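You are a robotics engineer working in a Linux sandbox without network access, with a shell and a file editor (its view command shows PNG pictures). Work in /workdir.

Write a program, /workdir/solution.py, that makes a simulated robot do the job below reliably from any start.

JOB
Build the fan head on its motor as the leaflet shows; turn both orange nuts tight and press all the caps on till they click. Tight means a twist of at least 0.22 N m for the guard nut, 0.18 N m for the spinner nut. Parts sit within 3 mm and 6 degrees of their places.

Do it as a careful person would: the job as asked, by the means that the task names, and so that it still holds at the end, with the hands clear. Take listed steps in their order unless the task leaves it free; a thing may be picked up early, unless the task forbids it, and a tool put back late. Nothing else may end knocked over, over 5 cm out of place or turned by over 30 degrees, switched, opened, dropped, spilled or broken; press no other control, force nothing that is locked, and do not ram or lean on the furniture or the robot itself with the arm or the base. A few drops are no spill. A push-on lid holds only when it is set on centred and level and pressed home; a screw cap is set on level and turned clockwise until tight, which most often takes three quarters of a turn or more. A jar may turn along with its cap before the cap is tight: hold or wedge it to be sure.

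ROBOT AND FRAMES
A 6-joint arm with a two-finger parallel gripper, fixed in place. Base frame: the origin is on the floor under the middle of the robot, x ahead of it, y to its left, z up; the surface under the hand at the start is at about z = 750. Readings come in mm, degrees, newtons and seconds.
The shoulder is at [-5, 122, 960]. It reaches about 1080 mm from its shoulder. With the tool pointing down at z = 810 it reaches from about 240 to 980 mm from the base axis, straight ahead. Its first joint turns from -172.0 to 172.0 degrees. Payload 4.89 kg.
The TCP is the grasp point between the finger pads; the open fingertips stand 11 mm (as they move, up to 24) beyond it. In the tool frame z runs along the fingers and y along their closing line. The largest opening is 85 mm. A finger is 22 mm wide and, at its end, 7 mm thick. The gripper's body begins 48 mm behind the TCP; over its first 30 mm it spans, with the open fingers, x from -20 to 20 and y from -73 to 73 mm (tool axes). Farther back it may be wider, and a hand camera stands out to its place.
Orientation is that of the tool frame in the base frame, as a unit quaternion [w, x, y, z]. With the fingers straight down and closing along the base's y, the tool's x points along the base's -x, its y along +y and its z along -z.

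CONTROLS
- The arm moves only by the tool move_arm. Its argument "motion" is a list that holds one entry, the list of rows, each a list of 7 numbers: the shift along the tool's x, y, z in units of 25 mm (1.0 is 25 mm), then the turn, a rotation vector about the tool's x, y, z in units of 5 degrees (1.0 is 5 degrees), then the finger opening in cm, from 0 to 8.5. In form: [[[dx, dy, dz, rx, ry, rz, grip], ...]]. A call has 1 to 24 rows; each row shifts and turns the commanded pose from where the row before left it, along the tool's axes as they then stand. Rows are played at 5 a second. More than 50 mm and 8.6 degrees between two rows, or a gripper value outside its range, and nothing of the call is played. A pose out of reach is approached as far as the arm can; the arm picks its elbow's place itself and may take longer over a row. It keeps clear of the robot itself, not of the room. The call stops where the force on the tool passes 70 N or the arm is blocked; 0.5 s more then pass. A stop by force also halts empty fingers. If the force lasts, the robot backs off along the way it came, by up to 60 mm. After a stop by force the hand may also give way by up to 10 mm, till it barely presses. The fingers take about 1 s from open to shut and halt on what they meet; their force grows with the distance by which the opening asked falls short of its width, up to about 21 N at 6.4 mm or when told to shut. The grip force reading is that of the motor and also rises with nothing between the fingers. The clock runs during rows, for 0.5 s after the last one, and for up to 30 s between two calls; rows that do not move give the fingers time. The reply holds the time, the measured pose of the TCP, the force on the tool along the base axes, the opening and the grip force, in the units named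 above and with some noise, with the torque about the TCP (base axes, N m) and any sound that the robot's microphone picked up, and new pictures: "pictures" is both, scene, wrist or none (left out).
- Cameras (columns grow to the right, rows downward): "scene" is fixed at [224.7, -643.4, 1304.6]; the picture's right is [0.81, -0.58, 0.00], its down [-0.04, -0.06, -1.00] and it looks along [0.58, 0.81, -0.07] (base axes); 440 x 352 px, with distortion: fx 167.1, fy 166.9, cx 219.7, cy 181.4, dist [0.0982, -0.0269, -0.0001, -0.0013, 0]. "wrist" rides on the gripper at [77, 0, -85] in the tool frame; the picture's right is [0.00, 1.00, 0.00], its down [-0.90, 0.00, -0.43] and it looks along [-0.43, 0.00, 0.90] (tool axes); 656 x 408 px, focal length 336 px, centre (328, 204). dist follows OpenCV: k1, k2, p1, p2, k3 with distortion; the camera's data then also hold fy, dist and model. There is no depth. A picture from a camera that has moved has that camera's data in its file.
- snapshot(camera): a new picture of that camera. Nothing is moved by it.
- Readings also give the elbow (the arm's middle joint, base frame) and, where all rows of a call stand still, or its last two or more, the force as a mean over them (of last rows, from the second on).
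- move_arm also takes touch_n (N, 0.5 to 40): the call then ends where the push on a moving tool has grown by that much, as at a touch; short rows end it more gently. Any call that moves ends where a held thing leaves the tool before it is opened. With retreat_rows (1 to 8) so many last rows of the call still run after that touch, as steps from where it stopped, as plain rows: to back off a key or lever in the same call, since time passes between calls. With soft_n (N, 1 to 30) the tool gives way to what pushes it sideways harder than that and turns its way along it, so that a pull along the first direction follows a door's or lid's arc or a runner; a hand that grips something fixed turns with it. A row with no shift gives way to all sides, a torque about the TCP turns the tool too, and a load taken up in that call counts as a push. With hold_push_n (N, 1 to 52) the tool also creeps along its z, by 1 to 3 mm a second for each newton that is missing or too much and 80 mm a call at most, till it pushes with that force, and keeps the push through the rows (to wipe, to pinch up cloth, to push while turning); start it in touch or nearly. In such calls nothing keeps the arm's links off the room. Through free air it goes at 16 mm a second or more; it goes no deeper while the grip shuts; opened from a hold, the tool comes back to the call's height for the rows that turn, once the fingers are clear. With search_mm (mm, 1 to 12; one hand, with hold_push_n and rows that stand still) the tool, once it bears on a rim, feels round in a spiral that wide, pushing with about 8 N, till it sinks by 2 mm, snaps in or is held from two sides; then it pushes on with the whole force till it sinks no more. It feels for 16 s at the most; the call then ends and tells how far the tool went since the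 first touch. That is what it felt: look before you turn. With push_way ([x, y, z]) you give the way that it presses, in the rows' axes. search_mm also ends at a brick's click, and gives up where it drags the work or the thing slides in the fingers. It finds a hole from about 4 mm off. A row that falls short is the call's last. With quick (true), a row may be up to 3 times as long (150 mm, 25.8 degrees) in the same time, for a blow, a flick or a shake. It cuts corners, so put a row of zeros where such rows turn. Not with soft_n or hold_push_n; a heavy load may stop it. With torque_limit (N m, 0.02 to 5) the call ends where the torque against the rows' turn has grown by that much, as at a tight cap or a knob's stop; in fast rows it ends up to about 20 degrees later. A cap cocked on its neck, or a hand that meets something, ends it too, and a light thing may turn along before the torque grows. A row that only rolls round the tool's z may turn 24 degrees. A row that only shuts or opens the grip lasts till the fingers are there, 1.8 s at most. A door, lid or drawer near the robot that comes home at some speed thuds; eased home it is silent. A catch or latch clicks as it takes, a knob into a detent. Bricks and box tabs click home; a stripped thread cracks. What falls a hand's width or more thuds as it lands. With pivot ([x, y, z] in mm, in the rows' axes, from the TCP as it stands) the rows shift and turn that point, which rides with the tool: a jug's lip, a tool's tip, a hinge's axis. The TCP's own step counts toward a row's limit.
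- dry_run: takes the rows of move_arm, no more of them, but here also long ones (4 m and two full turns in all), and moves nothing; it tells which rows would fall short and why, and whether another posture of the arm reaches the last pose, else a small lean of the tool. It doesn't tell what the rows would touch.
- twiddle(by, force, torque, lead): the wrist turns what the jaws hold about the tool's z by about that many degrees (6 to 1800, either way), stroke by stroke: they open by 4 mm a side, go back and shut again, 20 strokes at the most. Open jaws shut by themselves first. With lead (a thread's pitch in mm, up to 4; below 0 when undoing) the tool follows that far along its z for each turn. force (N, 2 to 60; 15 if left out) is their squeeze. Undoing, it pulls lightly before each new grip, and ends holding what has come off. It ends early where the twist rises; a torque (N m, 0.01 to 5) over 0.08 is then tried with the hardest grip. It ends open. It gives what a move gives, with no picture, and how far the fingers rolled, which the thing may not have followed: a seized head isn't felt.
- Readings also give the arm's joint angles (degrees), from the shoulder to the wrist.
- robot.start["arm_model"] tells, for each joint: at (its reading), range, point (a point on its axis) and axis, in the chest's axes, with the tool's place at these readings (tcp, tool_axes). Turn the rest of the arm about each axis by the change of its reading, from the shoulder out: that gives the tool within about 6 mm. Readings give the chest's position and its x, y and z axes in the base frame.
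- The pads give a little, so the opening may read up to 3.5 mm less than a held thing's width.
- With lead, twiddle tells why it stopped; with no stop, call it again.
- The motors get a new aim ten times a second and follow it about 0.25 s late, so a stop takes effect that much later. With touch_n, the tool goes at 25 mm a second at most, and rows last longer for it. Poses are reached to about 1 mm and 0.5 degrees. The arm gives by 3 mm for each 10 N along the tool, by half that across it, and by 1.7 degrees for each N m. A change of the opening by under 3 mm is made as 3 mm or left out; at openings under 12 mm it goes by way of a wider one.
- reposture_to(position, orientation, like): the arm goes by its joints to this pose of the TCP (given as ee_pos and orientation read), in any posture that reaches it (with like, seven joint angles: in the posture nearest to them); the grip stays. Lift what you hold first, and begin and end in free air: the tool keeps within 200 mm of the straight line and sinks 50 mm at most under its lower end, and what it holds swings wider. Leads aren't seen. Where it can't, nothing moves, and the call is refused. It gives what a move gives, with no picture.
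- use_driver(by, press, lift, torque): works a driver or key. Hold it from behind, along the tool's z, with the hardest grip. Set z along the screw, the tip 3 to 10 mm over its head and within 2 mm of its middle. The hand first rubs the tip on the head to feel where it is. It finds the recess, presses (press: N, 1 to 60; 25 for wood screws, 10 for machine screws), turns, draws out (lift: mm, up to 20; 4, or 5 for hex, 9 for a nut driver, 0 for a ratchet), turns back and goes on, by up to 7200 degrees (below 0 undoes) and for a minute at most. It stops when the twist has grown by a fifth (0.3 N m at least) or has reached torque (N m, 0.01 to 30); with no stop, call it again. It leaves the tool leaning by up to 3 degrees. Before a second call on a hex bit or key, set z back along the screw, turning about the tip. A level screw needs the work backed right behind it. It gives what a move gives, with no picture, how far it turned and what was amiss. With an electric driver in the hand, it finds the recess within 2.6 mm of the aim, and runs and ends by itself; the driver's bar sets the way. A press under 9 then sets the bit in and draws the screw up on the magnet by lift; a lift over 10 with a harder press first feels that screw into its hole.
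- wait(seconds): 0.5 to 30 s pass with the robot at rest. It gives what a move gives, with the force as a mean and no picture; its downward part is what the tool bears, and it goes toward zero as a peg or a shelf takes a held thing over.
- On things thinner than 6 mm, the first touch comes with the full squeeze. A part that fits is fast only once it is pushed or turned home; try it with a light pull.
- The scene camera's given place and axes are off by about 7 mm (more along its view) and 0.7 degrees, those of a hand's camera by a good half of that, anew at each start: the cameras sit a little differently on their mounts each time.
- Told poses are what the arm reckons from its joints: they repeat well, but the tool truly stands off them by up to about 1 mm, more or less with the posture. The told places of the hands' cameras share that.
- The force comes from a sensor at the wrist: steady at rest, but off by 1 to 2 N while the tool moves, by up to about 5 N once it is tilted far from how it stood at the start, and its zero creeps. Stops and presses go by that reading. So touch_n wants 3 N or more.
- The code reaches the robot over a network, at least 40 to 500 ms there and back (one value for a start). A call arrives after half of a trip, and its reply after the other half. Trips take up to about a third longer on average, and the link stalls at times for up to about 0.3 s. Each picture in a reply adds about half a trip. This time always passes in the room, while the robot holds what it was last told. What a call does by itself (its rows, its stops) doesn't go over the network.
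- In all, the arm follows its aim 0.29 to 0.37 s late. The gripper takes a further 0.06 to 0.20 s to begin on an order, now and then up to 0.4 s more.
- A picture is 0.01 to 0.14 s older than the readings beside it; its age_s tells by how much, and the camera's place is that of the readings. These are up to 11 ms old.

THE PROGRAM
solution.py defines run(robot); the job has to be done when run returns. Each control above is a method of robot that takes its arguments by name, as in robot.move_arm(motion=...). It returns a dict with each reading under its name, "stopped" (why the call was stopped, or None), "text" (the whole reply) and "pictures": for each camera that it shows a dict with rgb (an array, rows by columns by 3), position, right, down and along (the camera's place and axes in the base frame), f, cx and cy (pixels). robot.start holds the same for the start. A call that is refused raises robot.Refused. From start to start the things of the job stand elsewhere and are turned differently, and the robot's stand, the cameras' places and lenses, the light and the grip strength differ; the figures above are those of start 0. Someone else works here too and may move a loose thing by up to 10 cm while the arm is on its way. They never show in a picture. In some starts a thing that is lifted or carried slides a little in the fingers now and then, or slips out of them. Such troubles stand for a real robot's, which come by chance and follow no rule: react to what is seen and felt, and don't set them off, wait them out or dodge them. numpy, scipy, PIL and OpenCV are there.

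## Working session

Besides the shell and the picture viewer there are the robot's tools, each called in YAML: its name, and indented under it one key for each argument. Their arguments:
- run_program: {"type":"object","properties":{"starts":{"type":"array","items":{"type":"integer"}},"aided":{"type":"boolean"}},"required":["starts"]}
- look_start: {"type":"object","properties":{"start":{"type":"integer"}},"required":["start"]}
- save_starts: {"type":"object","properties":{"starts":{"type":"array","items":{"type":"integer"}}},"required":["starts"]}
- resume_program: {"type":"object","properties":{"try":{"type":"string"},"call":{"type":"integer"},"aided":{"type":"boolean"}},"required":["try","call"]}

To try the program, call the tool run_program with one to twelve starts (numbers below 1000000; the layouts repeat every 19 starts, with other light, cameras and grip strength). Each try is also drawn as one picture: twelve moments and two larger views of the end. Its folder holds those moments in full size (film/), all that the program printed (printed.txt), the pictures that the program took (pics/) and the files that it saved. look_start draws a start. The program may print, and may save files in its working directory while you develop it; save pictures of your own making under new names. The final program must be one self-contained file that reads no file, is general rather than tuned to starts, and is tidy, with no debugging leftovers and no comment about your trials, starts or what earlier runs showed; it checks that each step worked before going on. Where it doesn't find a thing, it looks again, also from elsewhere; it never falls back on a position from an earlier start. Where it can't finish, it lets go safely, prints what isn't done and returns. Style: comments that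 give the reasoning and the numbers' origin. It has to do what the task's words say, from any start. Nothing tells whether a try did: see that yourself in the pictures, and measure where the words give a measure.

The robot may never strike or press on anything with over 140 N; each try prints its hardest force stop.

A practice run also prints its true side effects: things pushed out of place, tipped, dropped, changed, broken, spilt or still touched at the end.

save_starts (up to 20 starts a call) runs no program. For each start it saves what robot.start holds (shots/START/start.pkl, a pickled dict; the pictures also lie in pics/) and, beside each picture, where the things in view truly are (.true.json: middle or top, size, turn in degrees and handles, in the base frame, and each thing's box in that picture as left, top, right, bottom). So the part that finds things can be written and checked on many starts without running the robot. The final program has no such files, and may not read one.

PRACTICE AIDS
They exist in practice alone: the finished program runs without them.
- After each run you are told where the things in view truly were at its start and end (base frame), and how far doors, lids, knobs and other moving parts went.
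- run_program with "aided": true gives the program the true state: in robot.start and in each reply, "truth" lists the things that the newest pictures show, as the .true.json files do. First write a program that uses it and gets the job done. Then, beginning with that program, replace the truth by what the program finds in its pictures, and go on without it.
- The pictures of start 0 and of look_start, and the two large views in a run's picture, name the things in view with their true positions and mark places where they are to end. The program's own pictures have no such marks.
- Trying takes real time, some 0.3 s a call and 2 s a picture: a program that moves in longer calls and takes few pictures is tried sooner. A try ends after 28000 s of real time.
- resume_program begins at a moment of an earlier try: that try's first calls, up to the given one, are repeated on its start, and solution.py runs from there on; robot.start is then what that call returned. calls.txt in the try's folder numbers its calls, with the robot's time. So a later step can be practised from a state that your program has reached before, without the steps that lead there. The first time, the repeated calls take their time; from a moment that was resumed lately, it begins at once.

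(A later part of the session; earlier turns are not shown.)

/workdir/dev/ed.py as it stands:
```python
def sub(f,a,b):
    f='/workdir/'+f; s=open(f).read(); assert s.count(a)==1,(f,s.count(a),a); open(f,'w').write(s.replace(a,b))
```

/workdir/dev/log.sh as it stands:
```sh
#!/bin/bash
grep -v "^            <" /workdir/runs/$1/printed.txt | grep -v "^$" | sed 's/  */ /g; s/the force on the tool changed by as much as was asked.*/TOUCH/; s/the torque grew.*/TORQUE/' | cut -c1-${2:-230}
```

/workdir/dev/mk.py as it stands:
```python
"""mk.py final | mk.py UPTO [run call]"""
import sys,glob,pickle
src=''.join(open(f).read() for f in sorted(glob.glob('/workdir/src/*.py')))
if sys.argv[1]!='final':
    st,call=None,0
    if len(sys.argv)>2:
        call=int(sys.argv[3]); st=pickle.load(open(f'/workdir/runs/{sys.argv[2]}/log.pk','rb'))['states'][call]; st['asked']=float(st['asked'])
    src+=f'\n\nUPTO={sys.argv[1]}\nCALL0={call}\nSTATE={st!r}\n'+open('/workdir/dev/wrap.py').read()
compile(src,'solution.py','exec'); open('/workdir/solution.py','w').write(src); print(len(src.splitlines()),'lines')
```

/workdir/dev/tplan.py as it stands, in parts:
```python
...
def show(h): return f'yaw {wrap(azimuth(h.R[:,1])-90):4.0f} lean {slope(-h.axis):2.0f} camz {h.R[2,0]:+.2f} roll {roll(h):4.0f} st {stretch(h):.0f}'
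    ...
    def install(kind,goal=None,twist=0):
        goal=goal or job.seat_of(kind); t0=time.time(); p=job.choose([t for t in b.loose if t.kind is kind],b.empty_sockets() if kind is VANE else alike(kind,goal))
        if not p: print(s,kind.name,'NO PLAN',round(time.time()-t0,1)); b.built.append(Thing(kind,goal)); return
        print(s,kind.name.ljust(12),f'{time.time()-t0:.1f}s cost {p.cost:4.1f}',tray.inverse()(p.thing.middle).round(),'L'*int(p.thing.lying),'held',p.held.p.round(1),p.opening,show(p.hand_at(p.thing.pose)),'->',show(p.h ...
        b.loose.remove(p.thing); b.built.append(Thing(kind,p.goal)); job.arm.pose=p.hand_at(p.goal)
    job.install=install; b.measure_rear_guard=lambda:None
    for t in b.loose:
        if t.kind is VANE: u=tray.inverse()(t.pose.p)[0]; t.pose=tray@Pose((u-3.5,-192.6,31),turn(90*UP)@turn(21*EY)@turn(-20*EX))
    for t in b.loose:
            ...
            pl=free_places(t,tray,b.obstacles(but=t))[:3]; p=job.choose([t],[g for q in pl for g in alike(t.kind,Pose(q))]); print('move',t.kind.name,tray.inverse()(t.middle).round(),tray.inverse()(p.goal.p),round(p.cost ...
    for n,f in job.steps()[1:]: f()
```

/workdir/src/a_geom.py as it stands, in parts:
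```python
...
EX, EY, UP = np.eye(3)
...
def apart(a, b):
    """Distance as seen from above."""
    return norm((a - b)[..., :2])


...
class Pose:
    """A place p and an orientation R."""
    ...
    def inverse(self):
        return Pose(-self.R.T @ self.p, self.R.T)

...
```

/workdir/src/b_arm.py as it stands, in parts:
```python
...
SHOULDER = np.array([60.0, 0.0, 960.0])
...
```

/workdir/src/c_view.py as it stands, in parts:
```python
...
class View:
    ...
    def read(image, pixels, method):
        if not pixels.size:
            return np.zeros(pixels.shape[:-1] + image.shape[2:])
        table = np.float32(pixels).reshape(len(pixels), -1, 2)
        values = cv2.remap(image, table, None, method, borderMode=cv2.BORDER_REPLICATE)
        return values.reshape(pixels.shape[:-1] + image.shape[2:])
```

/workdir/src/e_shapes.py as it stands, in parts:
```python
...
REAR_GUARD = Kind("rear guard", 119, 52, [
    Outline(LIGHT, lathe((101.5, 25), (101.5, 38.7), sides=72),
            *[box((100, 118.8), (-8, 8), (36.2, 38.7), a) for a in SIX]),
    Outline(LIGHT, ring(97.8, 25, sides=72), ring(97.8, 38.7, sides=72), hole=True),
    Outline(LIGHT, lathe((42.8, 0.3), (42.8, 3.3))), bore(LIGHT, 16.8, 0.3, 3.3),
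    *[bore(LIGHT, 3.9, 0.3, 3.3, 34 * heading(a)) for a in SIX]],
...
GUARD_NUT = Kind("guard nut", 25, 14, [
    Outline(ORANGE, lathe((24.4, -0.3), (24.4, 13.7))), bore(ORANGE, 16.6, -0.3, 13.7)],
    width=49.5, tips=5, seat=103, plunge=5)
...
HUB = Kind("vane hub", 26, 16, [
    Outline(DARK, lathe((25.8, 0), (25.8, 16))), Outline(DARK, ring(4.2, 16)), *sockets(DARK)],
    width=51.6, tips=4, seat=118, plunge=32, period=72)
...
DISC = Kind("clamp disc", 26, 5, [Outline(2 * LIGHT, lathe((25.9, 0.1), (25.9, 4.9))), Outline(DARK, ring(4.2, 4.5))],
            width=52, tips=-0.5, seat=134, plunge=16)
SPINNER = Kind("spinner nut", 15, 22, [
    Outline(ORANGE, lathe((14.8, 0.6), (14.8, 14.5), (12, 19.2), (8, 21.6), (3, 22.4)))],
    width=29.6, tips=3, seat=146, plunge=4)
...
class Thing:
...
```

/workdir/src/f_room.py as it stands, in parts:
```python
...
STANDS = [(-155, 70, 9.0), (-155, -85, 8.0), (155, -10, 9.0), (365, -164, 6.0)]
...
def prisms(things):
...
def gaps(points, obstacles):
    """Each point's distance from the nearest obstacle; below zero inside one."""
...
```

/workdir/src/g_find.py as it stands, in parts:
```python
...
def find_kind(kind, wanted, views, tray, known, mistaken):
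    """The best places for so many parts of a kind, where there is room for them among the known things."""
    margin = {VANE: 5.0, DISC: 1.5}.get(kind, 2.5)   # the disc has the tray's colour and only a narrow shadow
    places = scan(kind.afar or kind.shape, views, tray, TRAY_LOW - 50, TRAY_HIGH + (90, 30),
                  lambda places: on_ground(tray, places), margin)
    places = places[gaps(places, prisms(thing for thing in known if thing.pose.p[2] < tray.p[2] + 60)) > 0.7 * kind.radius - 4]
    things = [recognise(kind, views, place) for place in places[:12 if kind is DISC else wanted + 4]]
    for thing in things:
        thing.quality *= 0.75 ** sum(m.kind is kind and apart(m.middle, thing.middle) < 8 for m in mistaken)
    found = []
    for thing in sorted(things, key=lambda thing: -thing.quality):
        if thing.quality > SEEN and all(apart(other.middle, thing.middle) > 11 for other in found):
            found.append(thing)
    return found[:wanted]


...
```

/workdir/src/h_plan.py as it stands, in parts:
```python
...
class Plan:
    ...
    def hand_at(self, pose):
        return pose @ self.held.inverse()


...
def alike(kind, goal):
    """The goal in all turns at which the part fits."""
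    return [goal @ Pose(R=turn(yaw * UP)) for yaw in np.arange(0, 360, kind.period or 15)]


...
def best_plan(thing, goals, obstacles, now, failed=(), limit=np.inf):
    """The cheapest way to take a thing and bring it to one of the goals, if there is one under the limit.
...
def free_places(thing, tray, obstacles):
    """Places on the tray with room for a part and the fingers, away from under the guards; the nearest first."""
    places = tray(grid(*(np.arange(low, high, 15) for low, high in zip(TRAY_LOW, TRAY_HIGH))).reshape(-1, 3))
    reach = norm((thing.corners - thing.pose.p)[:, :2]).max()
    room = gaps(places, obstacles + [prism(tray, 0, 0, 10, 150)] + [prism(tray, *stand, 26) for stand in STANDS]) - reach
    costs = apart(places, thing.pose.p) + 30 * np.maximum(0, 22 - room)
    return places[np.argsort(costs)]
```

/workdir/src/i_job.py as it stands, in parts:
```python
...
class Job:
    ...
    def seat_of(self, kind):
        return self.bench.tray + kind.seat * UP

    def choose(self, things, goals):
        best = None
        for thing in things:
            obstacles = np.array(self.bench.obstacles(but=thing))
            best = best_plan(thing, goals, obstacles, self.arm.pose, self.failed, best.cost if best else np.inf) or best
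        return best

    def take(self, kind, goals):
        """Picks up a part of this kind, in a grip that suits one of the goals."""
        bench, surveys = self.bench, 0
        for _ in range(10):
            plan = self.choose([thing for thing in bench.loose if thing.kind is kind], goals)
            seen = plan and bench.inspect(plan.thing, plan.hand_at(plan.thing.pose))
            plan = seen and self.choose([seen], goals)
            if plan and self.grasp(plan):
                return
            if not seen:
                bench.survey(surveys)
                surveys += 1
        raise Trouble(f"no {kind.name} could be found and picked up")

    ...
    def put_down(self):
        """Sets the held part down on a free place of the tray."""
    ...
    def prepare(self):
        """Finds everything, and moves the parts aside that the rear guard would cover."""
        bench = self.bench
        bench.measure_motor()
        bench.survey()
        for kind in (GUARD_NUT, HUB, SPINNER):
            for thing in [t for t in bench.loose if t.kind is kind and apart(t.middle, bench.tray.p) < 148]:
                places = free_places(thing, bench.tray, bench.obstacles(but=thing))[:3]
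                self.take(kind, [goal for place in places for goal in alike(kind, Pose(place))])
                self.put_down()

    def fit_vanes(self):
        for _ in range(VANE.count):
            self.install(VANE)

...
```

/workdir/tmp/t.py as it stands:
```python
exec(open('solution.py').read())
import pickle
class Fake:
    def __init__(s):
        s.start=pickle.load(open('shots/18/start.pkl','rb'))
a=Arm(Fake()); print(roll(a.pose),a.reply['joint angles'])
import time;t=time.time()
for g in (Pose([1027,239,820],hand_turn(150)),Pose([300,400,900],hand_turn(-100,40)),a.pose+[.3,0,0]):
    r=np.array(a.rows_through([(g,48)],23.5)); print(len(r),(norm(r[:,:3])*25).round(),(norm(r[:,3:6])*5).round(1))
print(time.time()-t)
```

```bash
cd /workdir && cat > tmp/e.py <<'E'
exec(open('/workdir/dev/ed.py').read())
sub('src/h_plan.py','''    costs = apart(places, thing.pose.p) + 30 * np.maximum(0, 22 - room)
''','''    # Beyond 860 mm from the shoulder the hand would soon have to lean.
    costs = apart(places, thing.pose.p) + 30 * np.maximum(0, 22 - room) + 5 * np.maximum(0, apart(places, SHOULDER) - 860)
''')
s=open('/workdir/src/i_job.py').read(); a=s.index('        for kind in (GUARD_NUT, HUB, SPINNER):'); b=s.index('    def fit_vanes')
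sub('src/i_job.py',s[a:b],'''        guard = prisms([Thing(REAR_GUARD, self.seat_of(REAR_GUARD))])
        for thing in [thing for thing in bench.loose if thing.kind in (GUARD_NUT, HUB, SPINNER)]:
            goals, obstacles = alike(thing.kind, self.seat_of(thing.kind)), np.array(bench.obstacles(but=thing) + guard)
            if apart(thing.middle, bench.tray.p) < 148 or not best_plan(thing, goals, obstacles, self.arm.pose, limit=7):
                self.move_aside(thing)

    def move_aside(self, thing):
        places = free_places(thing, self.bench.tray, self.bench.obstacles(but=thing))[:3]
        self.take(thing.kind, [goal for place in places for goal in alike(thing.kind, Pose(place))])
        self.put_down()

''')
s=open('/workdir/dev/tplan.py').read(); a=s.index('    for t in b.loose:\n        if t.kind in (GUARD'); b=s.index('    for n,f in job.steps')
sub('dev/tplan.py',s[a:b],'''    def aside(t):
        pl=free_places(t,tray,b.obstacles(but=t))[:3]; p=job.choose([t],[g for q in pl for g in alike(t.kind,Pose(q))]); print('move',t.kind.name,tray.inverse()(t.middle).round(),tray.inverse()(p.goal.p),round(p.cost,1),show(p.hand_at(t.pose))); t.pose=p.goal
    job.move_aside=aside; b.measure_motor=b.survey=lambda:None; job.prepare()
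''')
sub('dev/tplan.py',"b.built.append(Thing(kind,p.goal));","b.built.append(Thing(kind,p.goal+-7*UP*(twist>0)));")
E
python tmp/e.py; python dev/mk.py 30; python dev/tplan.py 18 5 16 9 | grep -v -E " vane  |rim cap" | cut -c1-190
```

```text
1490 lines
move vane hub [155.  70.   8.] [ 230. -140.    0.] 4.4 yaw   42 lean 25 camz -0.42 roll  -27 st 801
18 rear guard   0.0s cost  0.3 [-312.   -5.   26.]  held [  -0.  -108.7   51.3] 33.5 yaw   75 lean  0 camz +0.00 roll  -25 st 731 -> yaw   45 lean  0 camz +0.00 roll  -15 st 785
18 guard washer 0.6s cost  5.6 [-155.   70.   10.]  held [-5.8 -0.  19. ] 61 yaw -120 lean 10 camz +0.17 roll  153 st 795 -> yaw  -90 lean 10 camz +0.17 roll  111 st 776
18 guard nut    0.6s cost  2.0 [-155.  -15.    7.]  held [ 0.9 -0.  25.2] 61.5 yaw  -15 lean 10 camz -0.17 roll   50 st 724 -> yaw  -30 lean 10 camz -0.17 roll   55 st 778
18 drive collar 0.1s cost  1.3 [-155.  -86.   11.]  held [ 0.1  0.  24.2] 31 yaw  -15 lean  5 camz -0.09 roll   48 st 666 -> yaw  -30 lean  5 camz -0.09 roll   54 st 791
18 vane hub     0.2s cost  0.8 [ 230. -140.    8.]  held [ 0.3  0.  23.8] 63.6 yaw  -45 lean  5 camz -0.09 roll   51 st 731 -> yaw  -18 lean  5 camz -0.09 roll   42 st 788
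18 clamp disc   0.5s cost  4.4 [155. -10.  12.]  held [ 3.2  0.  20.6] 64 yaw   90 lean 15 camz -0.26 roll  -80 st 802 -> yaw  105 lean 15 camz -0.26 roll  -86 st 788
18 spinner nut  0.1s cost  0.8 [155. -83.  11.]  held [ 0.3  0.  25.8] 41.6 yaw   90 lean  5 camz -0.09 roll  -80 st 750 -> yaw  105 lean  5 camz -0.09 roll  -84 st 804
18 front guard  1.7s cost  4.4 [312.  -4.  26.]  held [17.3  0.  57.3] 62 yaw   30 lean 25 camz -0.42 roll  -24 st 801 -> yaw   60 lean 25 camz -0.42 roll  -39 st 714
18 hub cap      0.1s cost  0.9 [ 365. -165.   11.]  held [ 0.1  0.  23.2] 50 yaw  -15 lean  5 camz -0.09 roll   12 st 778 -> yaw   15 lean  5 camz -0.09 roll    8 st 797
move spinner nut [ 90. -14.  11.] [185. -95.   0.] 0.2 yaw   90 lean  0 camz +0.00 roll  -67 st 770
move vane hub [155.  69.   8.] [ 245. -140.    0.] 2.4 yaw   42 lean 15 camz -0.26 roll  -21 st 800
5 rear guard   0.0s cost  0.3 [-313.   -5.   26.]  held [   0.  -108.7   51.3] 33.5 yaw   75 lean  0 camz +0.00 roll  -18 st 761 -> yaw   45 lean  0 camz +0.00 roll   -9 st 780
5 guard washer 0.8s cost  6.3 [-155.   70.   10.]  held [-5.8 -0.  19. ] 61 yaw -120 lean 10 camz +0.17 roll  159 st 794 -> yaw  -90 lean 10 camz +0.17 roll  117 st 755
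5 guard nut    0.7s cost  2.1 [-155.  -15.    7.]  held [ 0.9 -0.  25.2] 61.5 yaw  -15 lean 10 camz -0.17 roll   57 st 729 -> yaw  -30 lean 10 camz -0.17 roll   62 st 766
5 drive collar 0.1s cost  0.7 [-155.  -86.   11.]  held [ 0.   0.  23.9] 31 yaw  -30 lean  0 camz +0.00 roll   69 st 680 -> yaw  -45 lean  0 camz +0.00 roll   74 st 785
5 vane hub     0.1s cost  0.1 [ 245. -140.    8.]  held [ 0.   0.  23.9] 63.6 yaw  -60 lean  0 camz -0.00 roll   69 st 702 -> yaw  -33 lean  0 camz -0.00 roll   62 st 787
5 clamp disc   1.0s cost  4.1 [155. -10.  12.]  held [-2.8  0.  21. ] 64 yaw  105 lean 10 camz -0.17 roll  -89 st 781 -> yaw  105 lean 10 camz -0.17 roll  -79 st 770
5 spinner nut  0.1s cost  0.0 [185. -95.  11.]  held [ 0.   0.  25.8] 41.6 yaw   90 lean  0 camz +0.00 roll  -75 st 720 -> yaw  105 lean  0 camz +0.00 roll  -76 st 794
5 front guard  1.2s cost  2.7 [313.  -5.  26.]  held [10.6  0.  59.8] 62 yaw   60 lean 15 camz -0.26 roll  -51 st 805 -> yaw   90 lean 15 camz -0.26 roll  -64 st 756
5 hub cap      0.1s cost  0.1 [ 365. -165.   11.]  held [ 0.  0. 23.] 50 yaw    0 lean  0 camz +0.00 roll    2 st 741 -> yaw   30 lean  0 camz +0.00 roll   -1 st 803
move spinner nut [104. -90.  11.] [170. -80.   0.] 0.0 yaw   45 lean  0 camz +0.00 roll  -35 st 640
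16 rear guard   0.0s cost  0.1 [-331.   56.   26.]  held [  0.  108.7  51.3] 33.5 yaw   74 lean  0 camz +0.00 roll  -36 st 774 -> yaw   45 lean  0 camz +0.00 roll  -32 st 743
16 guard washer 0.3s cost  1.5 [-155.   70.   10.]  held [ 0.   0.  18.8] 61 yaw  -45 lean  0 camz +0.00 roll   77 st 733 -> yaw  -60 lean  0 camz +0.00 roll   80 st 702
16 guard nut    0.5s cost  1.8 [-155.  -15.    7.]  held [ 0.9  0.  25.2] 61.5 yaw  -15 lean 10 camz -0.17 roll   48 st 624 -> yaw  -30 lean 10 camz -0.17 roll   52 st 682
16 drive collar 0.1s cost  0.7 [-155.  -86.   11.]  held [ 0.   0.  23.9] 31 yaw  -30 lean  0 camz +0.00 roll   59 st 580 -> yaw  -45 lean  0 camz +0.00 roll   65 st 708
16 vane hub     0.5s cost  0.8 [154.  70.   8.]  held [ 0.   0.  23.9] 63.6 yaw -152 lean  0 camz +0.00 roll  165 st 804 -> yaw  -81 lean  0 camz +0.00 roll  101 st 709
16 clamp disc NO PLAN 1.5
16 spinner nut  0.1s cost  0.0 [170. -80.  11.]  held [ 0.   0.  25.8] 41.6 yaw -135 lean  0 camz +0.00 roll  141 st 678 -> yaw -120 lean  0 camz +0.00 roll  140 st 718
16 front guard  0.4s cost  1.1 [312.  -6.  26.]  held [-3.6 -0.  61. ] 62 yaw -135 lean  5 camz +0.09 roll  136 st 799 -> yaw -105 lean  5 camz +0.09 roll  124 st 707
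16 hub cap      0.1s cost  0.1 [ 364. -165.   11.]  held [ 0.  0. 23.] 50 yaw  -15 lean  0 camz +0.00 roll    7 st 725 -> yaw   15 lean  0 camz +0.00 roll    5 st 728
move spinner nut [ 91. -39.  11.] [185. -95.   0.] 0.1 yaw   60 lean  0 camz +0.00 roll  -40 st 650
9 rear guard   0.0s cost  0.1 [-312.   -4.   26.]  held [  0.  108.7  51.3] 33.5 yaw   75 lean  0 camz +0.00 roll  -31 st 723 -> yaw   45 lean  0 camz +0.00 roll  -25 st 711
9 guard washer 0.2s cost  1.5 [-153.   70.   10.]  held [ 0.   0.  18.8] 61 yaw  -45 lean  0 camz +0.00 roll   84 st 733 -> yaw  -60 lean  0 camz +0.00 roll   87 st 683
9 guard nut    0.7s cost  2.0 [-155.  -14.    7.]  held [-2.1  0.  25.2] 61.5 yaw  -45 lean 10 camz -0.17 roll   87 st 655 -> yaw  -60 lean 10 camz -0.17 roll   91 st 693
9 drive collar 0.1s cost  0.7 [-155.  -85.   11.]  held [ 0.   0.  23.9] 31 yaw  -60 lean  0 camz +0.00 roll   98 st 581 -> yaw  -75 lean  0 camz +0.00 roll  102 st 689
9 vane hub     0.5s cost  1.1 [155.  70.   8.]  held [ 0.   0.  23.9] 63.6 yaw  133 lean  0 camz +0.00 roll -114 st 770 -> yaw  132 lean  0 camz +0.00 roll -105 st 690
9 clamp disc   1.3s cost  4.1 [155.  -9.  12.]  held [-2.8 -0.  21. ] 64 yaw  105 lean 10 camz -0.17 roll  -92 st 688 -> yaw  105 lean 10 camz -0.17 roll  -81 st 676
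9 spinner nut  0.1s cost  0.0 [185. -95.  11.]  held [ 0.   0.  25.8] 41.6 yaw   90 lean  0 camz +0.00 roll  -79 st 628 -> yaw  105 lean  0 camz +0.00 roll  -78 st 699
9 front guard  0.1s cost  0.3 [312.  -6.  26.]  held [ 0.   0.  61.2] 62 yaw   90 lean  0 camz +0.00 roll  -83 st 766 -> yaw  120 lean  0 camz +0.00 roll  -93 st 705
9 hub cap      0.1s cost  0.1 [ 364. -165.   11.]  held [ 0.  0. 23.] 50 yaw  -15 lean  0 camz +0.00 roll   12 st 659 -> yaw   15 lean  0 camz +0.00 roll   12 st 710
```

```bash
cd /workdir && sed -i "s/'NO PLAN',/'NO PLAN',[(tray.inverse()(t.middle),t.quality) for t in b.loose if t.kind is kind],/" dev/tplan.py && python dev/tplan.py 16 | grep "NO PLAN"
```

```text
16 clamp disc NO PLAN [(array([393.5 ,  87.47,   2.5 ]), np.float64(0.3816944616481467))] 1.5
```

```bash
cd /workdir && cat > tmp/e.py <<'E'
exec(open('/workdir/dev/ed.py').read())
sub('src/g_find.py','''    places = places[gaps(places, prisms(thing for thing in known if thing.pose.p[2] < tray.p[2] + 60)) > 0.7 * kind.radius - 4]
''','''    if kind is DISC:
        places = np.vstack([tray(STANDS), places])
    taken = prisms(thing for thing in known if thing.pose.p[2] < tray.p[2] + 60)
    places = places[gaps(places, taken) > 0.7 * kind.radius - 4]
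''')
sub('src/i_job.py','''            plan = self.choose([thing for thing in bench.loose if thing.kind is kind], goals)
''','''            things = [thing for thing in bench.loose if thing.kind is kind]
            plan = self.choose(things, goals)
            if not plan:
                bench.mistaken += things
''')
E
python tmp/e.py; python dev/mk.py 30; python dev/tplan.py 16 | grep "disc"
```

```text
1496 lines
16 clamp disc   1.1s cost  4.1 [155. -10.  12.]  held [-2.8 -0.  21. ] 64 yaw  105 lean 10 camz -0.17 roll  -98 st 731 -> yaw  105 lean 10 camz -0.17 roll  -88 st 701
```

run_program:
  starts: [0,1,3,4,5,6,8,9,13,18]
  aided: true

```text
start 0: the program ran to its end; ended at 959 s after 345 calls; force stops 0; side effects: none; picture: runs/017_start0/film.png
truly, at the start (base frame, mm): rear guard middle [444.0, 610.0, 784.0], turned -15.0 degrees; guard washer middle [608.0, 552.0, 768.0], turned -45.0 degrees; drive collar middle [499.0, 442.0, 769.0], turned -45.0 degrees; vane hub middle [827.0, 332.0, 766.0], turned -45.0 degrees; fan vane middle [454.0, 376.0, 775.0], turned 45.0 degrees; fan vane middle [504.0, 327.0, 775.0], turned 45.0 degrees; fan vane middle [553.0, 277.0, 775.0], turned 45.0 degrees; fan vane middle [603.0, 228.0, 775.0], turned 45.0 degrees; fan vane middle [652.0, 178.0, 775.0], turned 45.0 degrees; clamp disc middle [771.0, 276.0, 769.0], turned -45.0 degrees; front guard middle [885.0, 168.0, 786.0], turned -15.0 degrees; guard nut middle [548.0, 491.0, 765.0], turned -45.0 degrees; spinner nut middle [719.0, 224.0, 769.0], turned -45.0 degrees; rim cap middle [637.0, 101.0, 757.0], turned 23.0 degrees; rim cap middle [707.0, 69.0, 765.0], turned -77.0 degrees; rim cap middle [765.0, 65.0, 765.0],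 turned -45.0 degrees
truly, at the end (base frame, mm): rear guard middle [668.0, 392.0, 874.0], turned -45.0 degrees; guard washer middle [668.0, 392.0, 852.0], turned -60.0 degrees; vane hub middle [668.0, 393.0, 884.0], turned -47.0 degrees; fan vane middle [704.0, 357.0, 887.0], turned -44.0 degrees; fan vane middle [619.0, 404.0, 887.0], turned 165.0 degrees; fan vane middle [642.0, 350.0, 887.0], turned -123.0 degrees; clamp disc middle [668.0, 393.0, 894.0], turned -35.0 degrees; front guard middle [668.0, 392.0, 916.0], turned 15.0 degrees; rim cap middle [746.0, 313.0, 898.0], turned 112.0 degrees; rim cap middle [707.0, 69.0, 765.0], turned -77.0 degrees; rim cap middle [657.0, 277.0, 765.0], turned 72.0 degrees; hub cap middle [810.0, 18.0, 769.0], turned -45.0 degrees; motor housing middle [668.0, 392.0, 833.0], turned -45.0 degrees; fan head tray middle [636.0, 361.0, 764.0], turned -45.0 degrees; fan head leaflet middle [970.0, 457.0, 883.0], turned -45.0 degrees
                                                                                                                                                                                                                                                                                                                                                                                                                                                                                                                                                                                                                                                                                                                                                                                                                                                                                                                                                                                                                                                                                                                                                                                                                                                                                                                                                                                                                                                              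                                                                                                                                                                                                                                                                                                                                                                                                                                                                                                                                                                                                                                                                                                                                                                                                                                                                                                                                                              built 17 clicks 4 cpu 51 ['321:put_on:the arm was stopped in row 18: the held thing left the tool;', '337:search rim cap True', '344:click:the rim cap does not click']

start 1: the program ran to its end; ended at 955 s after 343 calls; force stops 0; side effects: none; picture: runs/017_start1/film.png
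truly, at the start (base frame, mm): rear guard middle [373.0, 680.0, 784.0], turned -15.0 degrees; guard washer middle [537.0, 622.0, 768.0], turned -45.0 degrees; drive collar middle [428.0, 513.0, 769.0], turned -45.0 degrees; vane hub middle [757.0, 403.0, 766.0], turned -45.0 degrees; fan vane middle [383.0, 447.0, 775.0], turned 45.0 degrees; fan vane middle [433.0, 398.0, 775.0], turned 45.0 degrees; fan vane middle [482.0, 348.0, 775.0], turned 45.0 degrees; fan vane middle [532.0, 299.0, 775.0], turned 45.0 degrees; fan vane middle [581.0, 249.0, 775.0], turned 45.0 degrees; clamp disc middle [700.0, 346.0, 769.0], turned -45.0 degrees; front guard middle [815.0, 239.0, 786.0], turned -15.0 degrees; guard nut middle [477.0, 562.0, 765.0], turned -45.0 degrees; spinner nut middle [648.0, 295.0, 769.0], turned -45.0 degrees; rim cap middle [429.0, 308.0, 757.0], turned -13.0 degrees; rim cap middle [679.0, 109.0, 765.0], turned -38.0 degrees; rim cap middle [694.0, 136.0, 765.0], turned -45.0 degrees
truly, at the end (base frame, mm): rear guard middle [597.0, 463.0, 874.0], turned -45.0 degrees; guard washer middle [597.0, 463.0, 852.0], turned -60.0 degrees; vane hub middle [598.0, 463.0, 884.0], turned -39.0 degrees; fan vane middle [578.0, 417.0, 887.0], turned -115.0 degrees; fan vane middle [548.0, 468.0, 887.0], turned 173.0 degrees; fan vane middle [584.0, 511.0, 887.0], turned 107.0 degrees; fan vane middle [635.0, 430.0, 887.0], turned -43.0 degrees; fan vane middle [639.0, 492.0, 887.0], turned 35.0 degrees; clamp disc middle [598.0, 463.0, 894.0], turned -34.0 degrees; front guard middle [597.0, 462.0, 916.0], turned 15.0 degrees; guard nut middle [597.0, 463.0, 861.0], turned -59.0 degrees; spinner nut middle [597.0, 463.0, 908.0], turned -56.0 degrees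; rim cap middle [569.0, 355.0, 898.0], turned 17.0 degrees; rim cap middle [518.0, 541.0, 898.0], turned 160.0 degrees; rim cap middle [676.0, 384.0, 898.0], turned -112.0 degrees; rim cap middle [490.0, 433.0, 898.0], turned 1.0 degrees
                                                                                                                                                                                                                                                                                                                                                                                                                                                                                                                                                                                                                                                                                                                                                                                                                                                                                                                                                                                                                                                                                                                                                                                                                                                                                                                                                                                                                                                                                                                                                                                                                                                                                                                                                                                                                                                                                                                                                                                                                                                                                                                                                                                                                                                 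                                                                                                                                                                                                                                                                                                                       built 20 clicks 7 cpu 55 []

start 3: the program ran to its end; ended at 1138 s after 371 calls; force stops 0; side effects: none; picture: runs/017_start3/film.png
truly, at the start (base frame, mm): rear guard middle [409.0, 716.0, 784.0], turned -15.0 degrees; guard washer middle [573.0, 658.0, 768.0], turned -45.0 degrees; vane hub middle [792.0, 438.0, 766.0], turned -45.0 degrees; fan vane middle [419.0, 482.0, 775.0], turned 45.0 degrees; fan vane middle [468.0, 433.0, 775.0], turned 45.0 degrees; fan vane middle [518.0, 383.0, 775.0], turned 45.0 degrees; fan vane middle [567.0, 334.0, 775.0], turned 45.0 degrees; fan vane middle [617.0, 284.0, 775.0], turned 45.0 degrees; clamp disc middle [735.0, 382.0, 769.0], turned -45.0 degrees; front guard middle [850.0, 274.0, 786.0], turned -15.0 degrees; guard nut middle [513.0, 598.0, 765.0], turned -45.0 degrees; spinner nut middle [684.0, 330.0, 769.0], turned -45.0 degrees; rim cap middle [576.0, 233.0, 757.0], turned 31.0 degrees; rim cap middle [694.0, 180.0, 765.0], turned 90.0 degrees; rim cap middle [730.0, 171.0, 765.0], turned -45.0 degrees; hub cap middle [774.0, 124.0, 769.0], turned -45.0 degrees
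truly, at the end (base frame, mm): rear guard middle [632.0, 499.0, 874.0], turned -45.0 degrees; vane hub middle [633.0, 498.0, 884.0], turned -43.0 degrees; fan vane middle [610.0, 454.0, 887.0], turned -119.0 degrees; fan vane middle [584.0, 507.0, 887.0], turned 169.0 degrees; fan vane middle [622.0, 547.0, 887.0], turned 103.0 degrees; fan vane middle [668.0, 462.0, 887.0], turned -47.0 degrees; clamp disc middle [633.0, 499.0, 894.0], turned -34.0 degrees; front guard middle [632.0, 498.0, 916.0], turned 16.0 degrees; hub cap middle [774.0, 124.0, 769.0], turned -45.0 degrees; blue work shorts middle [1199.0, 202.0, 779.0], its own corners (two of the hem, then the upper outer ends) [[1207.0, 145.0, 751.0], [1268.0, 221.0, 751.0], [1275.0, 221.0, 785.0], [1261.0, 141.0, 751.0]], the middle of its top edge [1253.0, 272.0, 805.0], 24% lying open
                                                                                                                                                                                                                                                                                                                                                                                                                                                                                                                                                                                                                                                                                                                                                                                                                                                                                                                                                                                                                                                                                                                                                                                                                                                                                                                                                                                                                                                                                                                                                                                                 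                                                                                                                                                                                                                                                                                                                                                                                                                                                                                                                                                                                                                                                                                                                                                                                                                                          built 18 clicks 5 cpu 70 ['91:search drive collar True', '164:search vane True', '259:inspect none', '370:take:no rim cap could be found and picked up']

start 4: the program ran to its end; ended at 1113 s after 375 calls; force stops 0; side effects: none; picture: runs/017_start4/film.png
truly, at the start (base frame, mm): rear guard middle [388.0, 658.0, 784.0], turned 122.0 degrees; vane hub middle [792.0, 368.0, 766.0], turned -45.0 degrees; fan vane middle [419.0, 412.0, 775.0], turned 45.0 degrees; fan vane middle [468.0, 362.0, 775.0], turned 45.0 degrees; fan vane middle [518.0, 313.0, 775.0], turned 45.0 degrees; fan vane middle [567.0, 263.0, 775.0], turned 45.0 degrees; fan vane middle [617.0, 214.0, 775.0], turned 45.0 degrees; clamp disc middle [735.0, 311.0, 769.0], turned -45.0 degrees; front guard middle [850.0, 204.0, 786.0], turned -15.0 degrees; guard nut middle [513.0, 527.0, 765.0], turned -45.0 degrees; spinner nut middle [703.0, 365.0, 769.0], turned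 36.0 degrees; rim cap middle [553.0, 185.0, 757.0], turned 170.0 degrees; rim cap middle [634.0, 143.0, 765.0], turned -125.0 degrees; rim cap middle [730.0, 100.0, 765.0], turned -45.0 degrees; hub cap middle [774.0, 53.0, 769.0], turned -45.0 degrees; motor housing middle [633.0, 428.0, 833.0], turned -45.0 degrees
truly, at the end (base frame, mm): rear guard middle [634.0, 428.0, 874.0], turned 75.0 degrees; guard washer middle [633.0, 429.0, 852.0], turned -30.0 degrees; vane hub middle [634.0, 428.0, 884.0], turned -50.0 degrees; fan vane middle [664.0, 388.0, 887.0], turned -53.0 degrees; fan vane middle [681.0, 445.0, 887.0], turned 19.0 degrees; fan vane middle [632.0, 478.0, 887.0], turned 91.0 degrees; fan vane middle [584.0, 438.0, 887.0], turned 169.0 degrees; fan vane middle [605.0, 387.0, 887.0], turned -126.0 degrees; clamp disc middle [633.0, 428.0, 894.0], turned -34.0 degrees; front guard middle [634.0, 427.0, 916.0], turned 15.0 degrees; guard nut middle [633.0, 428.0, 861.0], turned -64.0 degrees; rim cap middle [712.0, 349.0, 898.0], turned -101.0 degrees; rim cap middle [556.0, 507.0, 898.0], turned -36.0 degrees; rim cap middle [663.0, 535.0, 898.0], turned 74.0 degrees; rim cap middle [741.0, 456.0, 898.0], turned -27.0 degrees; rim cap middle [604.0, 321.0, 898.0], turned -34.0 degrees
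                                                                                                                                                                                                                                                                                                                                                                                                                                                                                                                                                                                                                                                                                                                                                                                                                                                                                                                                                                                                                                                                                                                                                                                                                                                                                                                                                                                                                                                                                                                                                                                                                                                                                                                                                                                                                                                                                                                                                                                                                                                                                                                                                                                                                                                                                                                                                                                                                                                                       built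 20 clicks 7 cpu 72 ['137:put_on:the arm was stopped in row 5: the held thing left the tool; ', '201:search vane True']

start 5: the program ran to its end; ended at 1287 s after 387 calls; force stops 0; side effects: none; picture: runs/017_start5/film.png
truly, at the start (base frame, mm): rear guard middle [515.0, 751.0, 784.0], turned -15.0 degrees; vane hub middle [898.0, 474.0, 766.0], turned -45.0 degrees; fan vane middle [525.0, 518.0, 775.0], turned 45.0 degrees; fan vane middle [574.0, 468.0, 775.0], turned 45.0 degrees; fan vane middle [624.0, 419.0, 775.0], turned 45.0 degrees; fan vane middle [673.0, 369.0, 775.0], turned 45.0 degrees; fan vane middle [723.0, 320.0, 775.0], turned 45.0 degrees; clamp disc middle [841.0, 417.0, 769.0], turned -45.0 degrees; front guard middle [956.0, 310.0, 786.0], turned -15.0 degrees; guard nut middle [619.0, 633.0, 765.0], turned -45.0 degrees; spinner nut middle [793.0, 461.0, 769.0], turned -51.0 degrees; rim cap middle [433.0, 500.0, 757.0], turned -55.0 degrees; rim cap middle [355.0, 603.0, 757.0], turned 1.0 degrees; rim cap middle [415.0, 581.0, 765.0], turned 1.0 degrees; hub cap middle [880.0, 159.0, 769.0], turned -45.0 degrees
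truly, at the end (base frame, mm): rear guard middle [739.0, 533.0, 874.0], turned -45.0 degrees; vane hub middle [739.0, 534.0, 884.0], turned -44.0 degrees; fan vane middle [689.0, 544.0, 887.0], turned 168.0 degrees; fan vane middle [784.0, 555.0, 887.0], turned 24.0 degrees; fan vane middle [729.0, 583.0, 887.0], turned 103.0 degrees; fan vane middle [718.0, 489.0, 887.0], turned -114.0 degrees; fan vane middle [776.0, 500.0, 887.0], turned -42.0 degrees; clamp disc middle [739.0, 534.0, 894.0], turned -35.0 degrees; front guard middle [738.0, 533.0, 916.0], turned 15.0 degrees; guard nut middle [739.0, 534.0, 861.0], turned -60.0 degrees; spinner nut middle [739.0, 534.0, 908.0], turned -69.0 degrees; rim cap middle [768.0, 640.0, 899.0], turned -100.0 degrees; rim cap middle [433.0, 500.0, 757.0], turned -55.0 degrees; rim cap middle [661.0, 612.0, 898.0], turned 77.0 degrees; rim cap middle [846.0, 562.0, 898.0], turned -31.0 degrees; hub cap middle [880.0, 159.0, 769.0], turned -45.0 degrees
                                                                                                                                                                                                                                                                                                                                                                                                                                                                                                                                                                                                                                                                                                                                                                                                                                                                                                                                                                                                                                                                                                                                                                                                                                                                                                                                                                                                                                        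                                                                                                                                                                                                                                                                                                                                                                                                                                                                                                                                                                                                                                                                                                                                                                                                                                                                                                                                                                               built 18 clicks 5 cpu 85 ['119:inspect none', '266:put_on:the arm was stopped in row 12: the held thing left the tool;', '386:take:no rim cap could be found and picked up']

start 6: the program ran to its end; ended at 1173 s after 364 calls; force stops 0; side effects: none; picture: runs/017_start6/film.png
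truly, at the start (base frame, mm): rear guard middle [373.0, 751.0, 784.0], turned -15.0 degrees; guard washer middle [537.0, 693.0, 768.0], turned -45.0 degrees; drive collar middle [428.0, 583.0, 769.0], turned -45.0 degrees; vane hub middle [757.0, 474.0, 766.0], turned -45.0 degrees; fan vane middle [383.0, 518.0, 775.0], turned 45.0 degrees; fan vane middle [433.0, 468.0, 775.0], turned 45.0 degrees; fan vane middle [482.0, 419.0, 775.0], turned 45.0 degrees; fan vane middle [532.0, 369.0, 775.0], turned 45.0 degrees; fan vane middle [581.0, 320.0, 775.0], turned 45.0 degrees; clamp disc middle [700.0, 417.0, 769.0], turned -45.0 degrees; front guard middle [815.0, 310.0, 786.0], turned -15.0 degrees; guard nut middle [503.0, 595.0, 765.0], turned 26.0 degrees; spinner nut middle [648.0, 366.0, 769.0], turned -45.0 degrees; rim cap middle [631.0, 270.0, 765.0], turned -45.0 degrees; rim cap middle [657.0, 192.0, 765.0], turned 35.0 degrees; rim cap middle [694.0, 206.0, 765.0], turned -45.0 degrees
truly, at the end (base frame, mm): rear guard middle [598.0, 534.0, 874.0], turned -45.0 degrees; vane hub middle [598.0, 534.0, 884.0], turned -52.0 degrees; fan vane middle [571.0, 492.0, 887.0], turned -121.0 degrees; fan vane middle [550.0, 550.0, 887.0], turned 160.0 degrees; fan vane middle [630.0, 496.0, 887.0], turned -49.0 degrees; fan vane middle [594.0, 584.0, 887.0], turned 95.0 degrees; fan vane middle [644.0, 553.0, 887.0], turned 23.0 degrees; clamp disc middle [598.0, 534.0, 894.0], turned -36.0 degrees; front guard middle [597.0, 534.0, 916.0], turned 15.0 degrees; guard nut middle [597.0, 534.0, 861.0], turned 20.0 degrees; rim cap middle [519.0, 614.0, 899.0], turned -30.0 degrees; rim cap middle [568.0, 427.0, 898.0], turned 17.0 degrees; rim cap middle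 [490.0, 506.0, 899.0], turned -176.0 degrees; rim cap middle [705.0, 563.0, 899.0], turned -132.0 degrees; rim cap middle [676.0, 455.0, 898.0], turned 45.0 degrees; hub cap middle [597.0, 534.0, 944.0], turned -15.0 degrees
                                                                                                                                                                                                                                                                                                                                                                                                                                                                                                                                                                                                                                                                                                                                                                                                                                                                                                                                                                                                                                                                                                                                                                                                                                                                                                                                                                                                                                                                                                                                                                                                                                                                                                                                                                                                                                                                                                                                                                                                                                                                                                                                                                                                                                                              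                                                                                                                                                                                                                                                    built 20 clicks 7 cpu 47 ['106:search drive collar True', '165:search vane True']

start 8: the program ran to its end; ended at 1082 s after 358 calls; force stops 0; side effects: none; picture: runs/017_start8/film.png
truly, at the start (base frame, mm): rear guard middle [550.0, 645.0, 784.0], turned -15.0 degrees; guard washer middle [714.0, 587.0, 768.0], turned -45.0 degrees; drive collar middle [605.0, 477.0, 769.0], turned -45.0 degrees; vane hub middle [933.0, 368.0, 766.0], turned -45.0 degrees; fan vane middle [560.0, 412.0, 775.0], turned 45.0 degrees; fan vane middle [610.0, 362.0, 775.0], turned 45.0 degrees; fan vane middle [659.0, 313.0, 775.0], turned 45.0 degrees; fan vane middle [709.0, 263.0, 775.0], turned 45.0 degrees; fan vane middle [758.0, 214.0, 775.0], turned 45.0 degrees; clamp disc middle [877.0, 311.0, 769.0], turned -45.0 degrees; front guard middle [991.0, 204.0, 786.0], turned -15.0 degrees; guard nut middle [654.0, 527.0, 765.0], turned -45.0 degrees; spinner nut middle [788.0, 286.0, 769.0], turned 129.0 degrees; rim cap middle [511.0, 461.0, 765.0], turned -45.0 degrees; rim cap middle [792.0, 92.0, 757.0], turned -169.0 degrees; rim cap middle [496.0, 425.0, 765.0], turned 75.0 degrees
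truly, at the end (base frame, mm): rear guard middle [773.0, 428.0, 874.0], turned -45.0 degrees; vane hub middle [774.0, 428.0, 884.0], turned -49.0 degrees; fan vane middle [725.0, 438.0, 887.0], turned 170.0 degrees; fan vane middle [821.0, 446.0, 887.0], turned 19.0 degrees; fan vane middle [809.0, 392.0, 887.0], turned -46.0 degrees; fan vane middle [768.0, 478.0, 887.0], turned 98.0 degrees; fan vane middle [747.0, 386.0, 887.0], turned -125.0 degrees; clamp disc middle [774.0, 427.0, 894.0], turned -35.0 degrees; front guard middle [773.0, 427.0, 916.0], turned 15.0 degrees; guard nut middle [774.0, 427.0, 861.0], turned -62.0 degrees; rim cap middle [802.0, 535.0, 898.0], turned -171.0 degrees; rim cap middle [880.0, 457.0, 898.0], turned -47.0 degrees; rim cap middle [745.0, 320.0, 898.0], turned -74.0 degrees; rim cap middle [695.0, 506.0, 898.0], turned -16.0 degrees; rim cap middle [852.0, 349.0, 898.0], turned 129.0 degrees; hub cap middle [773.0, 427.0, 944.0], turned -15.0 degrees
                                                                                                                                                                                                                                                                                                                                                                                                                                                                                                                                                                                                                                                                                                                                                                                                                                                                                                                                                                                                                                                                                                                                                                                                                                                                                                                                                                                                                                            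                                                                                                                                                                                                                                                                                                                                                                                                                                                                                                                                                                                                                                                                                                                                                                                                                                                                                                                                                                                                                                                                                                                            built 20 clicks 7 cpu 67 []

start 9: the program ran to its end; ended at 1109 s after 354 calls; force stops 0; side effects: none; picture: runs/017_start9/film.png
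truly, at the start (base frame, mm): rear guard middle [444.0, 680.0, 784.0], turned -15.0 degrees; drive collar middle [499.0, 513.0, 769.0], turned -45.0 degrees; vane hub middle [827.0, 403.0, 766.0], turned -45.0 degrees; fan vane middle [454.0, 447.0, 775.0], turned 45.0 degrees; fan vane middle [504.0, 398.0, 775.0], turned 45.0 degrees; fan vane middle [553.0, 348.0, 775.0], turned 45.0 degrees; fan vane middle [603.0, 299.0, 775.0], turned 45.0 degrees; fan vane middle [652.0, 249.0, 775.0], turned 45.0 degrees; clamp disc middle [771.0, 346.0, 769.0], turned -45.0 degrees; front guard middle [885.0, 239.0, 786.0], turned -15.0 degrees; guard nut middle [548.0, 562.0, 765.0], turned -45.0 degrees; spinner nut middle [705.0, 371.0, 769.0], turned 33.0 degrees; rim cap middle [750.0, 104.0, 765.0], turned 56.0 degrees; rim cap middle [733.0, 168.0, 765.0], turned -45.0 degrees; rim cap middle [765.0, 136.0, 765.0], turned -45.0 degrees; hub cap middle [810.0, 88.0, 769.0], turned -45.0 degrees
truly, at the end (base frame, mm): rear guard middle [667.0, 464.0, 874.0], turned -46.0 degrees; guard washer middle [668.0, 464.0, 852.0], turned -60.0 degrees; vane hub middle [668.0, 464.0, 884.0], turned -50.0 degrees; fan vane middle [643.0, 421.0, 887.0], turned -120.0 degrees; fan vane middle [700.0, 425.0, 887.0], turned -51.0 degrees; fan vane middle [663.0, 514.0, 887.0], turned 97.0 degrees; fan vane middle [716.0, 481.0, 887.0], turned 18.0 degrees; fan vane middle [620.0, 479.0, 887.0], turned 162.0 degrees; clamp disc middle [669.0, 464.0, 894.0], turned -35.0 degrees; front guard middle [667.0, 463.0, 916.0], turned 14.0 degrees; guard nut middle [668.0, 464.0, 861.0], turned -60.0 degrees; rim cap middle [745.0, 384.0, 898.0], turned -35.0 degrees; rim cap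 middle [638.0, 357.0, 898.0], turned 12.0 degrees; rim cap middle [775.0, 491.0, 898.0], turned -47.0 degrees; rim cap middle [697.0, 571.0, 898.0], turned 30.0 degrees; rim cap middle [590.0, 543.0, 898.0], turned 160.0 degrees
                                                                                                                                                                                                                                                                                                                                                                                                                                                                                                                                                                                                                                                                                                                                                                                                                                                                                                                                                                                                                                                                                                                                                                                                                                                                                                                                                                                                                                                                                                                                                                                                                                                                                                                                                                                                                                                                                                                                                                                                                                                                                                                                                                                                                                                          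                                                                                                                                                                                                                                                                                                              built 20 clicks 7 cpu 48 []

start 13: the program ran to its end; ended at 988 s after 357 calls; force stops 0; side effects: none; picture: runs/017_start13/film.png
truly, at the start (base frame, mm): rear guard middle [409.0, 645.0, 784.0], turned -15.0 degrees; drive collar middle [463.0, 477.0, 769.0], turned -45.0 degrees; vane hub middle [792.0, 368.0, 766.0], turned -45.0 degrees; fan vane middle [419.0, 412.0, 775.0], turned 45.0 degrees; fan vane middle [468.0, 362.0, 775.0], turned 45.0 degrees; fan vane middle [518.0, 313.0, 775.0], turned 45.0 degrees; fan vane middle [567.0, 263.0, 775.0], turned 45.0 degrees; fan vane middle [617.0, 214.0, 775.0], turned 45.0 degrees; clamp disc middle [735.0, 311.0, 769.0], turned -45.0 degrees; front guard middle [850.0, 204.0, 786.0], turned -15.0 degrees; guard nut middle [513.0, 527.0, 765.0], turned -45.0 degrees; spinner nut middle [692.0, 356.0, 769.0], turned -168.0 degrees; rim cap middle [649.0, 76.0, 757.0], turned 134.0 degrees; rim cap middle [601.0, 138.0, 757.0], turned 59.0 degrees; rim cap middle [730.0, 100.0, 765.0], turned -45.0 degrees; hub cap middle [774.0, 53.0, 769.0], turned -45.0 degrees
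truly, at the end (base frame, mm): rear guard middle [632.0, 428.0, 874.0], turned -45.0 degrees; guard washer middle [633.0, 428.0, 852.0], turned -60.0 degrees; vane hub middle [633.0, 428.0, 884.0], turned -51.0 degrees; fan vane middle [585.0, 444.0, 887.0], turned 161.0 degrees; fan vane middle [666.0, 391.0, 887.0], turned -48.0 degrees; fan vane middle [604.0, 388.0, 887.0], turned -127.0 degrees; fan vane middle [679.0, 448.0, 887.0], turned 24.0 degrees; fan vane middle [629.0, 478.0, 887.0], turned 95.0 degrees; clamp disc middle [633.0, 428.0, 894.0], turned -35.0 degrees; front guard middle [633.0, 428.0, 916.0], turned 15.0 degrees; guard nut middle [633.0, 428.0, 861.0], turned -63.0 degrees; rim cap middle [525.0, 399.0, 898.0], turned -110.0 degrees; rim cap middle [604.0, 321.0, 898.0], turned -11.0 degrees; rim cap middle [554.0, 506.0, 898.0], turned -31.0 degrees; rim cap middle [711.0, 349.0, 898.0], turned 88.0 degrees; rim cap middle [740.0, 457.0, 898.0], turned -30.0 degrees
                                                                                                                                                                                                                                                                                                                                                                                                                                                                                                                                                                                                                                                                                                                                                                                                                                                                                                                                                                                                                                                                                                                                                                                                                                                                                                                                                                                                                                        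                                                                                                                                                                                                                                                                                                                                                                                                                                                                                                                                                                                                                                                                                                                                                                                                                                                                                                                                                                                                                                                                                                                                built 20 clicks 7 cpu 50 []

start 18: the program ran to its end; ended at 1152 s after 377 calls; force stops 0; side effects: none; picture: runs/017_start18/film.png
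truly, at the start (base frame, mm): rear guard middle [585.0, 680.0, 784.0], turned -15.0 degrees; guard washer middle [750.0, 622.0, 768.0], turned -45.0 degrees; drive collar middle [640.0, 513.0, 769.0], turned -45.0 degrees; vane hub middle [969.0, 403.0, 766.0], turned -45.0 degrees; fan vane middle [596.0, 447.0, 775.0], turned 45.0 degrees; fan vane middle [645.0, 398.0, 775.0], turned 45.0 degrees; fan vane middle [695.0, 348.0, 775.0], turned 45.0 degrees; fan vane middle [744.0, 299.0, 775.0], turned 45.0 degrees; fan vane middle [794.0, 249.0, 775.0], turned 45.0 degrees; clamp disc middle [912.0, 346.0, 769.0], turned -45.0 degrees; front guard middle [1027.0, 239.0, 786.0], turned -15.0 degrees; guard nut middle [689.0, 562.0, 765.0], turned -45.0 degrees; spinner nut middle [861.0, 295.0, 769.0], turned -45.0 degrees; rim cap middle [823.0, 135.0, 757.0], turned 116.0 degrees; rim cap middle [504.0, 448.0, 757.0], turned -54.0 degrees; rim cap middle [890.0, 115.0, 765.0], turned -45.0 degrees
truly, at the end (base frame, mm): rear guard middle [810.0, 463.0, 874.0], turned -46.0 degrees; vane hub middle [810.0, 464.0, 884.0], turned -47.0 degrees; fan vane middle [784.0, 421.0, 887.0], turned -121.0 degrees; fan vane middle [760.0, 472.0, 887.0], turned 172.0 degrees; fan vane middle [856.0, 483.0, 887.0], turned 21.0 degrees; fan vane middle [806.0, 514.0, 887.0], turned 93.0 degrees; fan vane middle [842.0, 426.0, 887.0], turned -51.0 degrees; clamp disc middle [810.0, 464.0, 894.0], turned -35.0 degrees; front guard middle [811.0, 463.0, 916.0], turned 15.0 degrees; guard nut middle [810.0, 463.0, 861.0], turned -69.0 degrees; rim cap middle [733.0, 542.0, 898.0], turned -144.0 degrees; rim cap middle [840.0, 570.0, 898.0], turned -14.0 degrees; rim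 cap middle [781.0, 356.0, 898.0], turned -114.0 degrees; rim cap middle [888.0, 384.0, 898.0], turned -66.0 degrees; rim cap middle [918.0, 490.0, 898.0], turned 80.0 degrees; hub cap middle [811.0, 463.0, 944.0], turned -16.0 degrees
                                                                                                                                                                                                                                                                                                                                                                                                                                                                                                                                                                                                                                                                                                                                                                                                                                                                                                                                                                                                                                                                                                                                                                                                                                                                                                                                                                                                                                                                                                                                                                                                                                                                                                                                                                                                                                                                                                                                                                                                                                                                                                                                                                                                                                                    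                                                                                                                                                                                        built 20 clicks 7 cpu 79 ['103:search drive collar True', '189:search vane True', '204:search clamp disc True', '290:grasp failed', '307:inspect none']
```

```bash
cd /workdir && for s in 0 1 3 4 5 6 8 9 13 18; do echo -n "$s: "; dev/log.sh 017_start$s | grep wring | awk '{printf "%s:%s ",$1,$6}'; echo; done; dev/log.sh 017_start0 210 | awk '$1>=315' | grep -v choose | head -50
```

```text
0: 82:0.36 229:0.26 244:0.31 
1: 75:0.38 232:0.39 
3: 79:0.45 241:0.43 
4: 94:0.49 261:0.29 
5: 105:0.40 256:0.31 
6: 92:0.47 257:0.30 
8: 97:0.46 247:0.34 
9: 86:0.41 243:0.42 
13: 89:0.45 244:0.34 
18: 91:0.60 252:0.30 
 315 867 check_seat rim cap => <rim cap [-111.1 -0.4 133.2] yaw -90.0 tilt 0.3 q 0.47 err [-0.9 0. -0.7] tilt 0> 
 315 867 INSTALL rim cap 18 cpu 45
 317 874 inspect <rim cap [-257.6 -229. -8. ] yaw 0.0 tilt 0.0 q 0.70 err [-0.4 1.2 -0.9] tilt 0> => <rim cap [-256.9 -229.7 -8. ] yaw 0.0 tilt 0.0 q 0.75 err [-0.5 0.1 -0.9] tilt 0> 
 320 881 grasp plan cost 4.2 held [-5.1 0.2 28.6] w 25.6 ([-256.7 -235. 20.6] yaw 45 lean 0) -> ([ 58.2 -101.5 162.6] yaw 75 lean 0) => True w 13.6
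 321 885 [ -95.9 -167.1 267.6] F [1.4, 1.1, -0.2] w 0.0 heard: thud / stopped in row 18: the held thing left the tool; the commanded pose is now the measured one
 321 885 !! put_on the arm was stopped in row 18: the held thing left the tool; the commanded pose is now the measured one
 326 895 survey => None 
 328 905 inspect <rim cap [-149.1 -171.2 0. ] yaw 0.0 tilt 0.0 q 0.54 err [-1.1 0.8 -0.9] tilt 0> => <rim cap [-148.5 -171.5 0. ] yaw 0.0 tilt 0.0 q 0.62 err [-0.8 0.2 -0.9] tilt 0> 
 331 912 grasp plan cost 4.6 held [ 5.2 4.4 28.7] w 25.6 ([-144.4 -166.3 28.8] yaw 45 lean 1) -> ([ 54.5 -103.5 162.8] yaw -105 lean 1) => True w 13.6
 333 920 check_hold => None moved [-1.7 -0. -1.4] turned [-0. 0.8 0. ] err [ 4.4 0.4 -0.7] tilt 3
 335 923 [ 52.9 -101.5 170. ] F [1.8, 1.0, 1.3] w 13.6 stopped in row 5: TOUCH
 336 925 [ 53.1 -101.8 169.8] F [1.6, 1.0, 1.0] w 13.6 stopped in row 3: TOUCH
 336 925 lower 8 => False [ 54.9 -97. 142.4] goal [ 55.4 -97.1 134. ]
 337 939 [ 44.3 -106.6 160.6] F [1.3, 1.5, 1.1] w 13.6 the tool went since the first touch: [-9.6, 2.7, -9.0] / stopped in row 3: it sank and bears again, or is held from two sides; the commanded pose is now th
 337 939 search => True [ 46.1 -101.9 133.2]
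 338 940 [ 44. -106.8 160.4] F [-0.2, 2.0, -0.3] w 21.5 heard: thud
 340 946 press [637.6 284.7 905.1] => 898.93 
 342 951 press [637.6 284.7 905.1] => 899.03 
 344 956 press [637.6 284.7 905.1] => 898.93 
 344 956 !! click the rim cap does not click
Stopped: the rim cap does not click. Not done: rim caps, hub cap.
 built 17 clicks 4 cpu 51 ['321:put_on:the arm was stopped in row 18: the held thing left the tool;', '337:search rim cap True', '344:click:the rim cap does not click']
```

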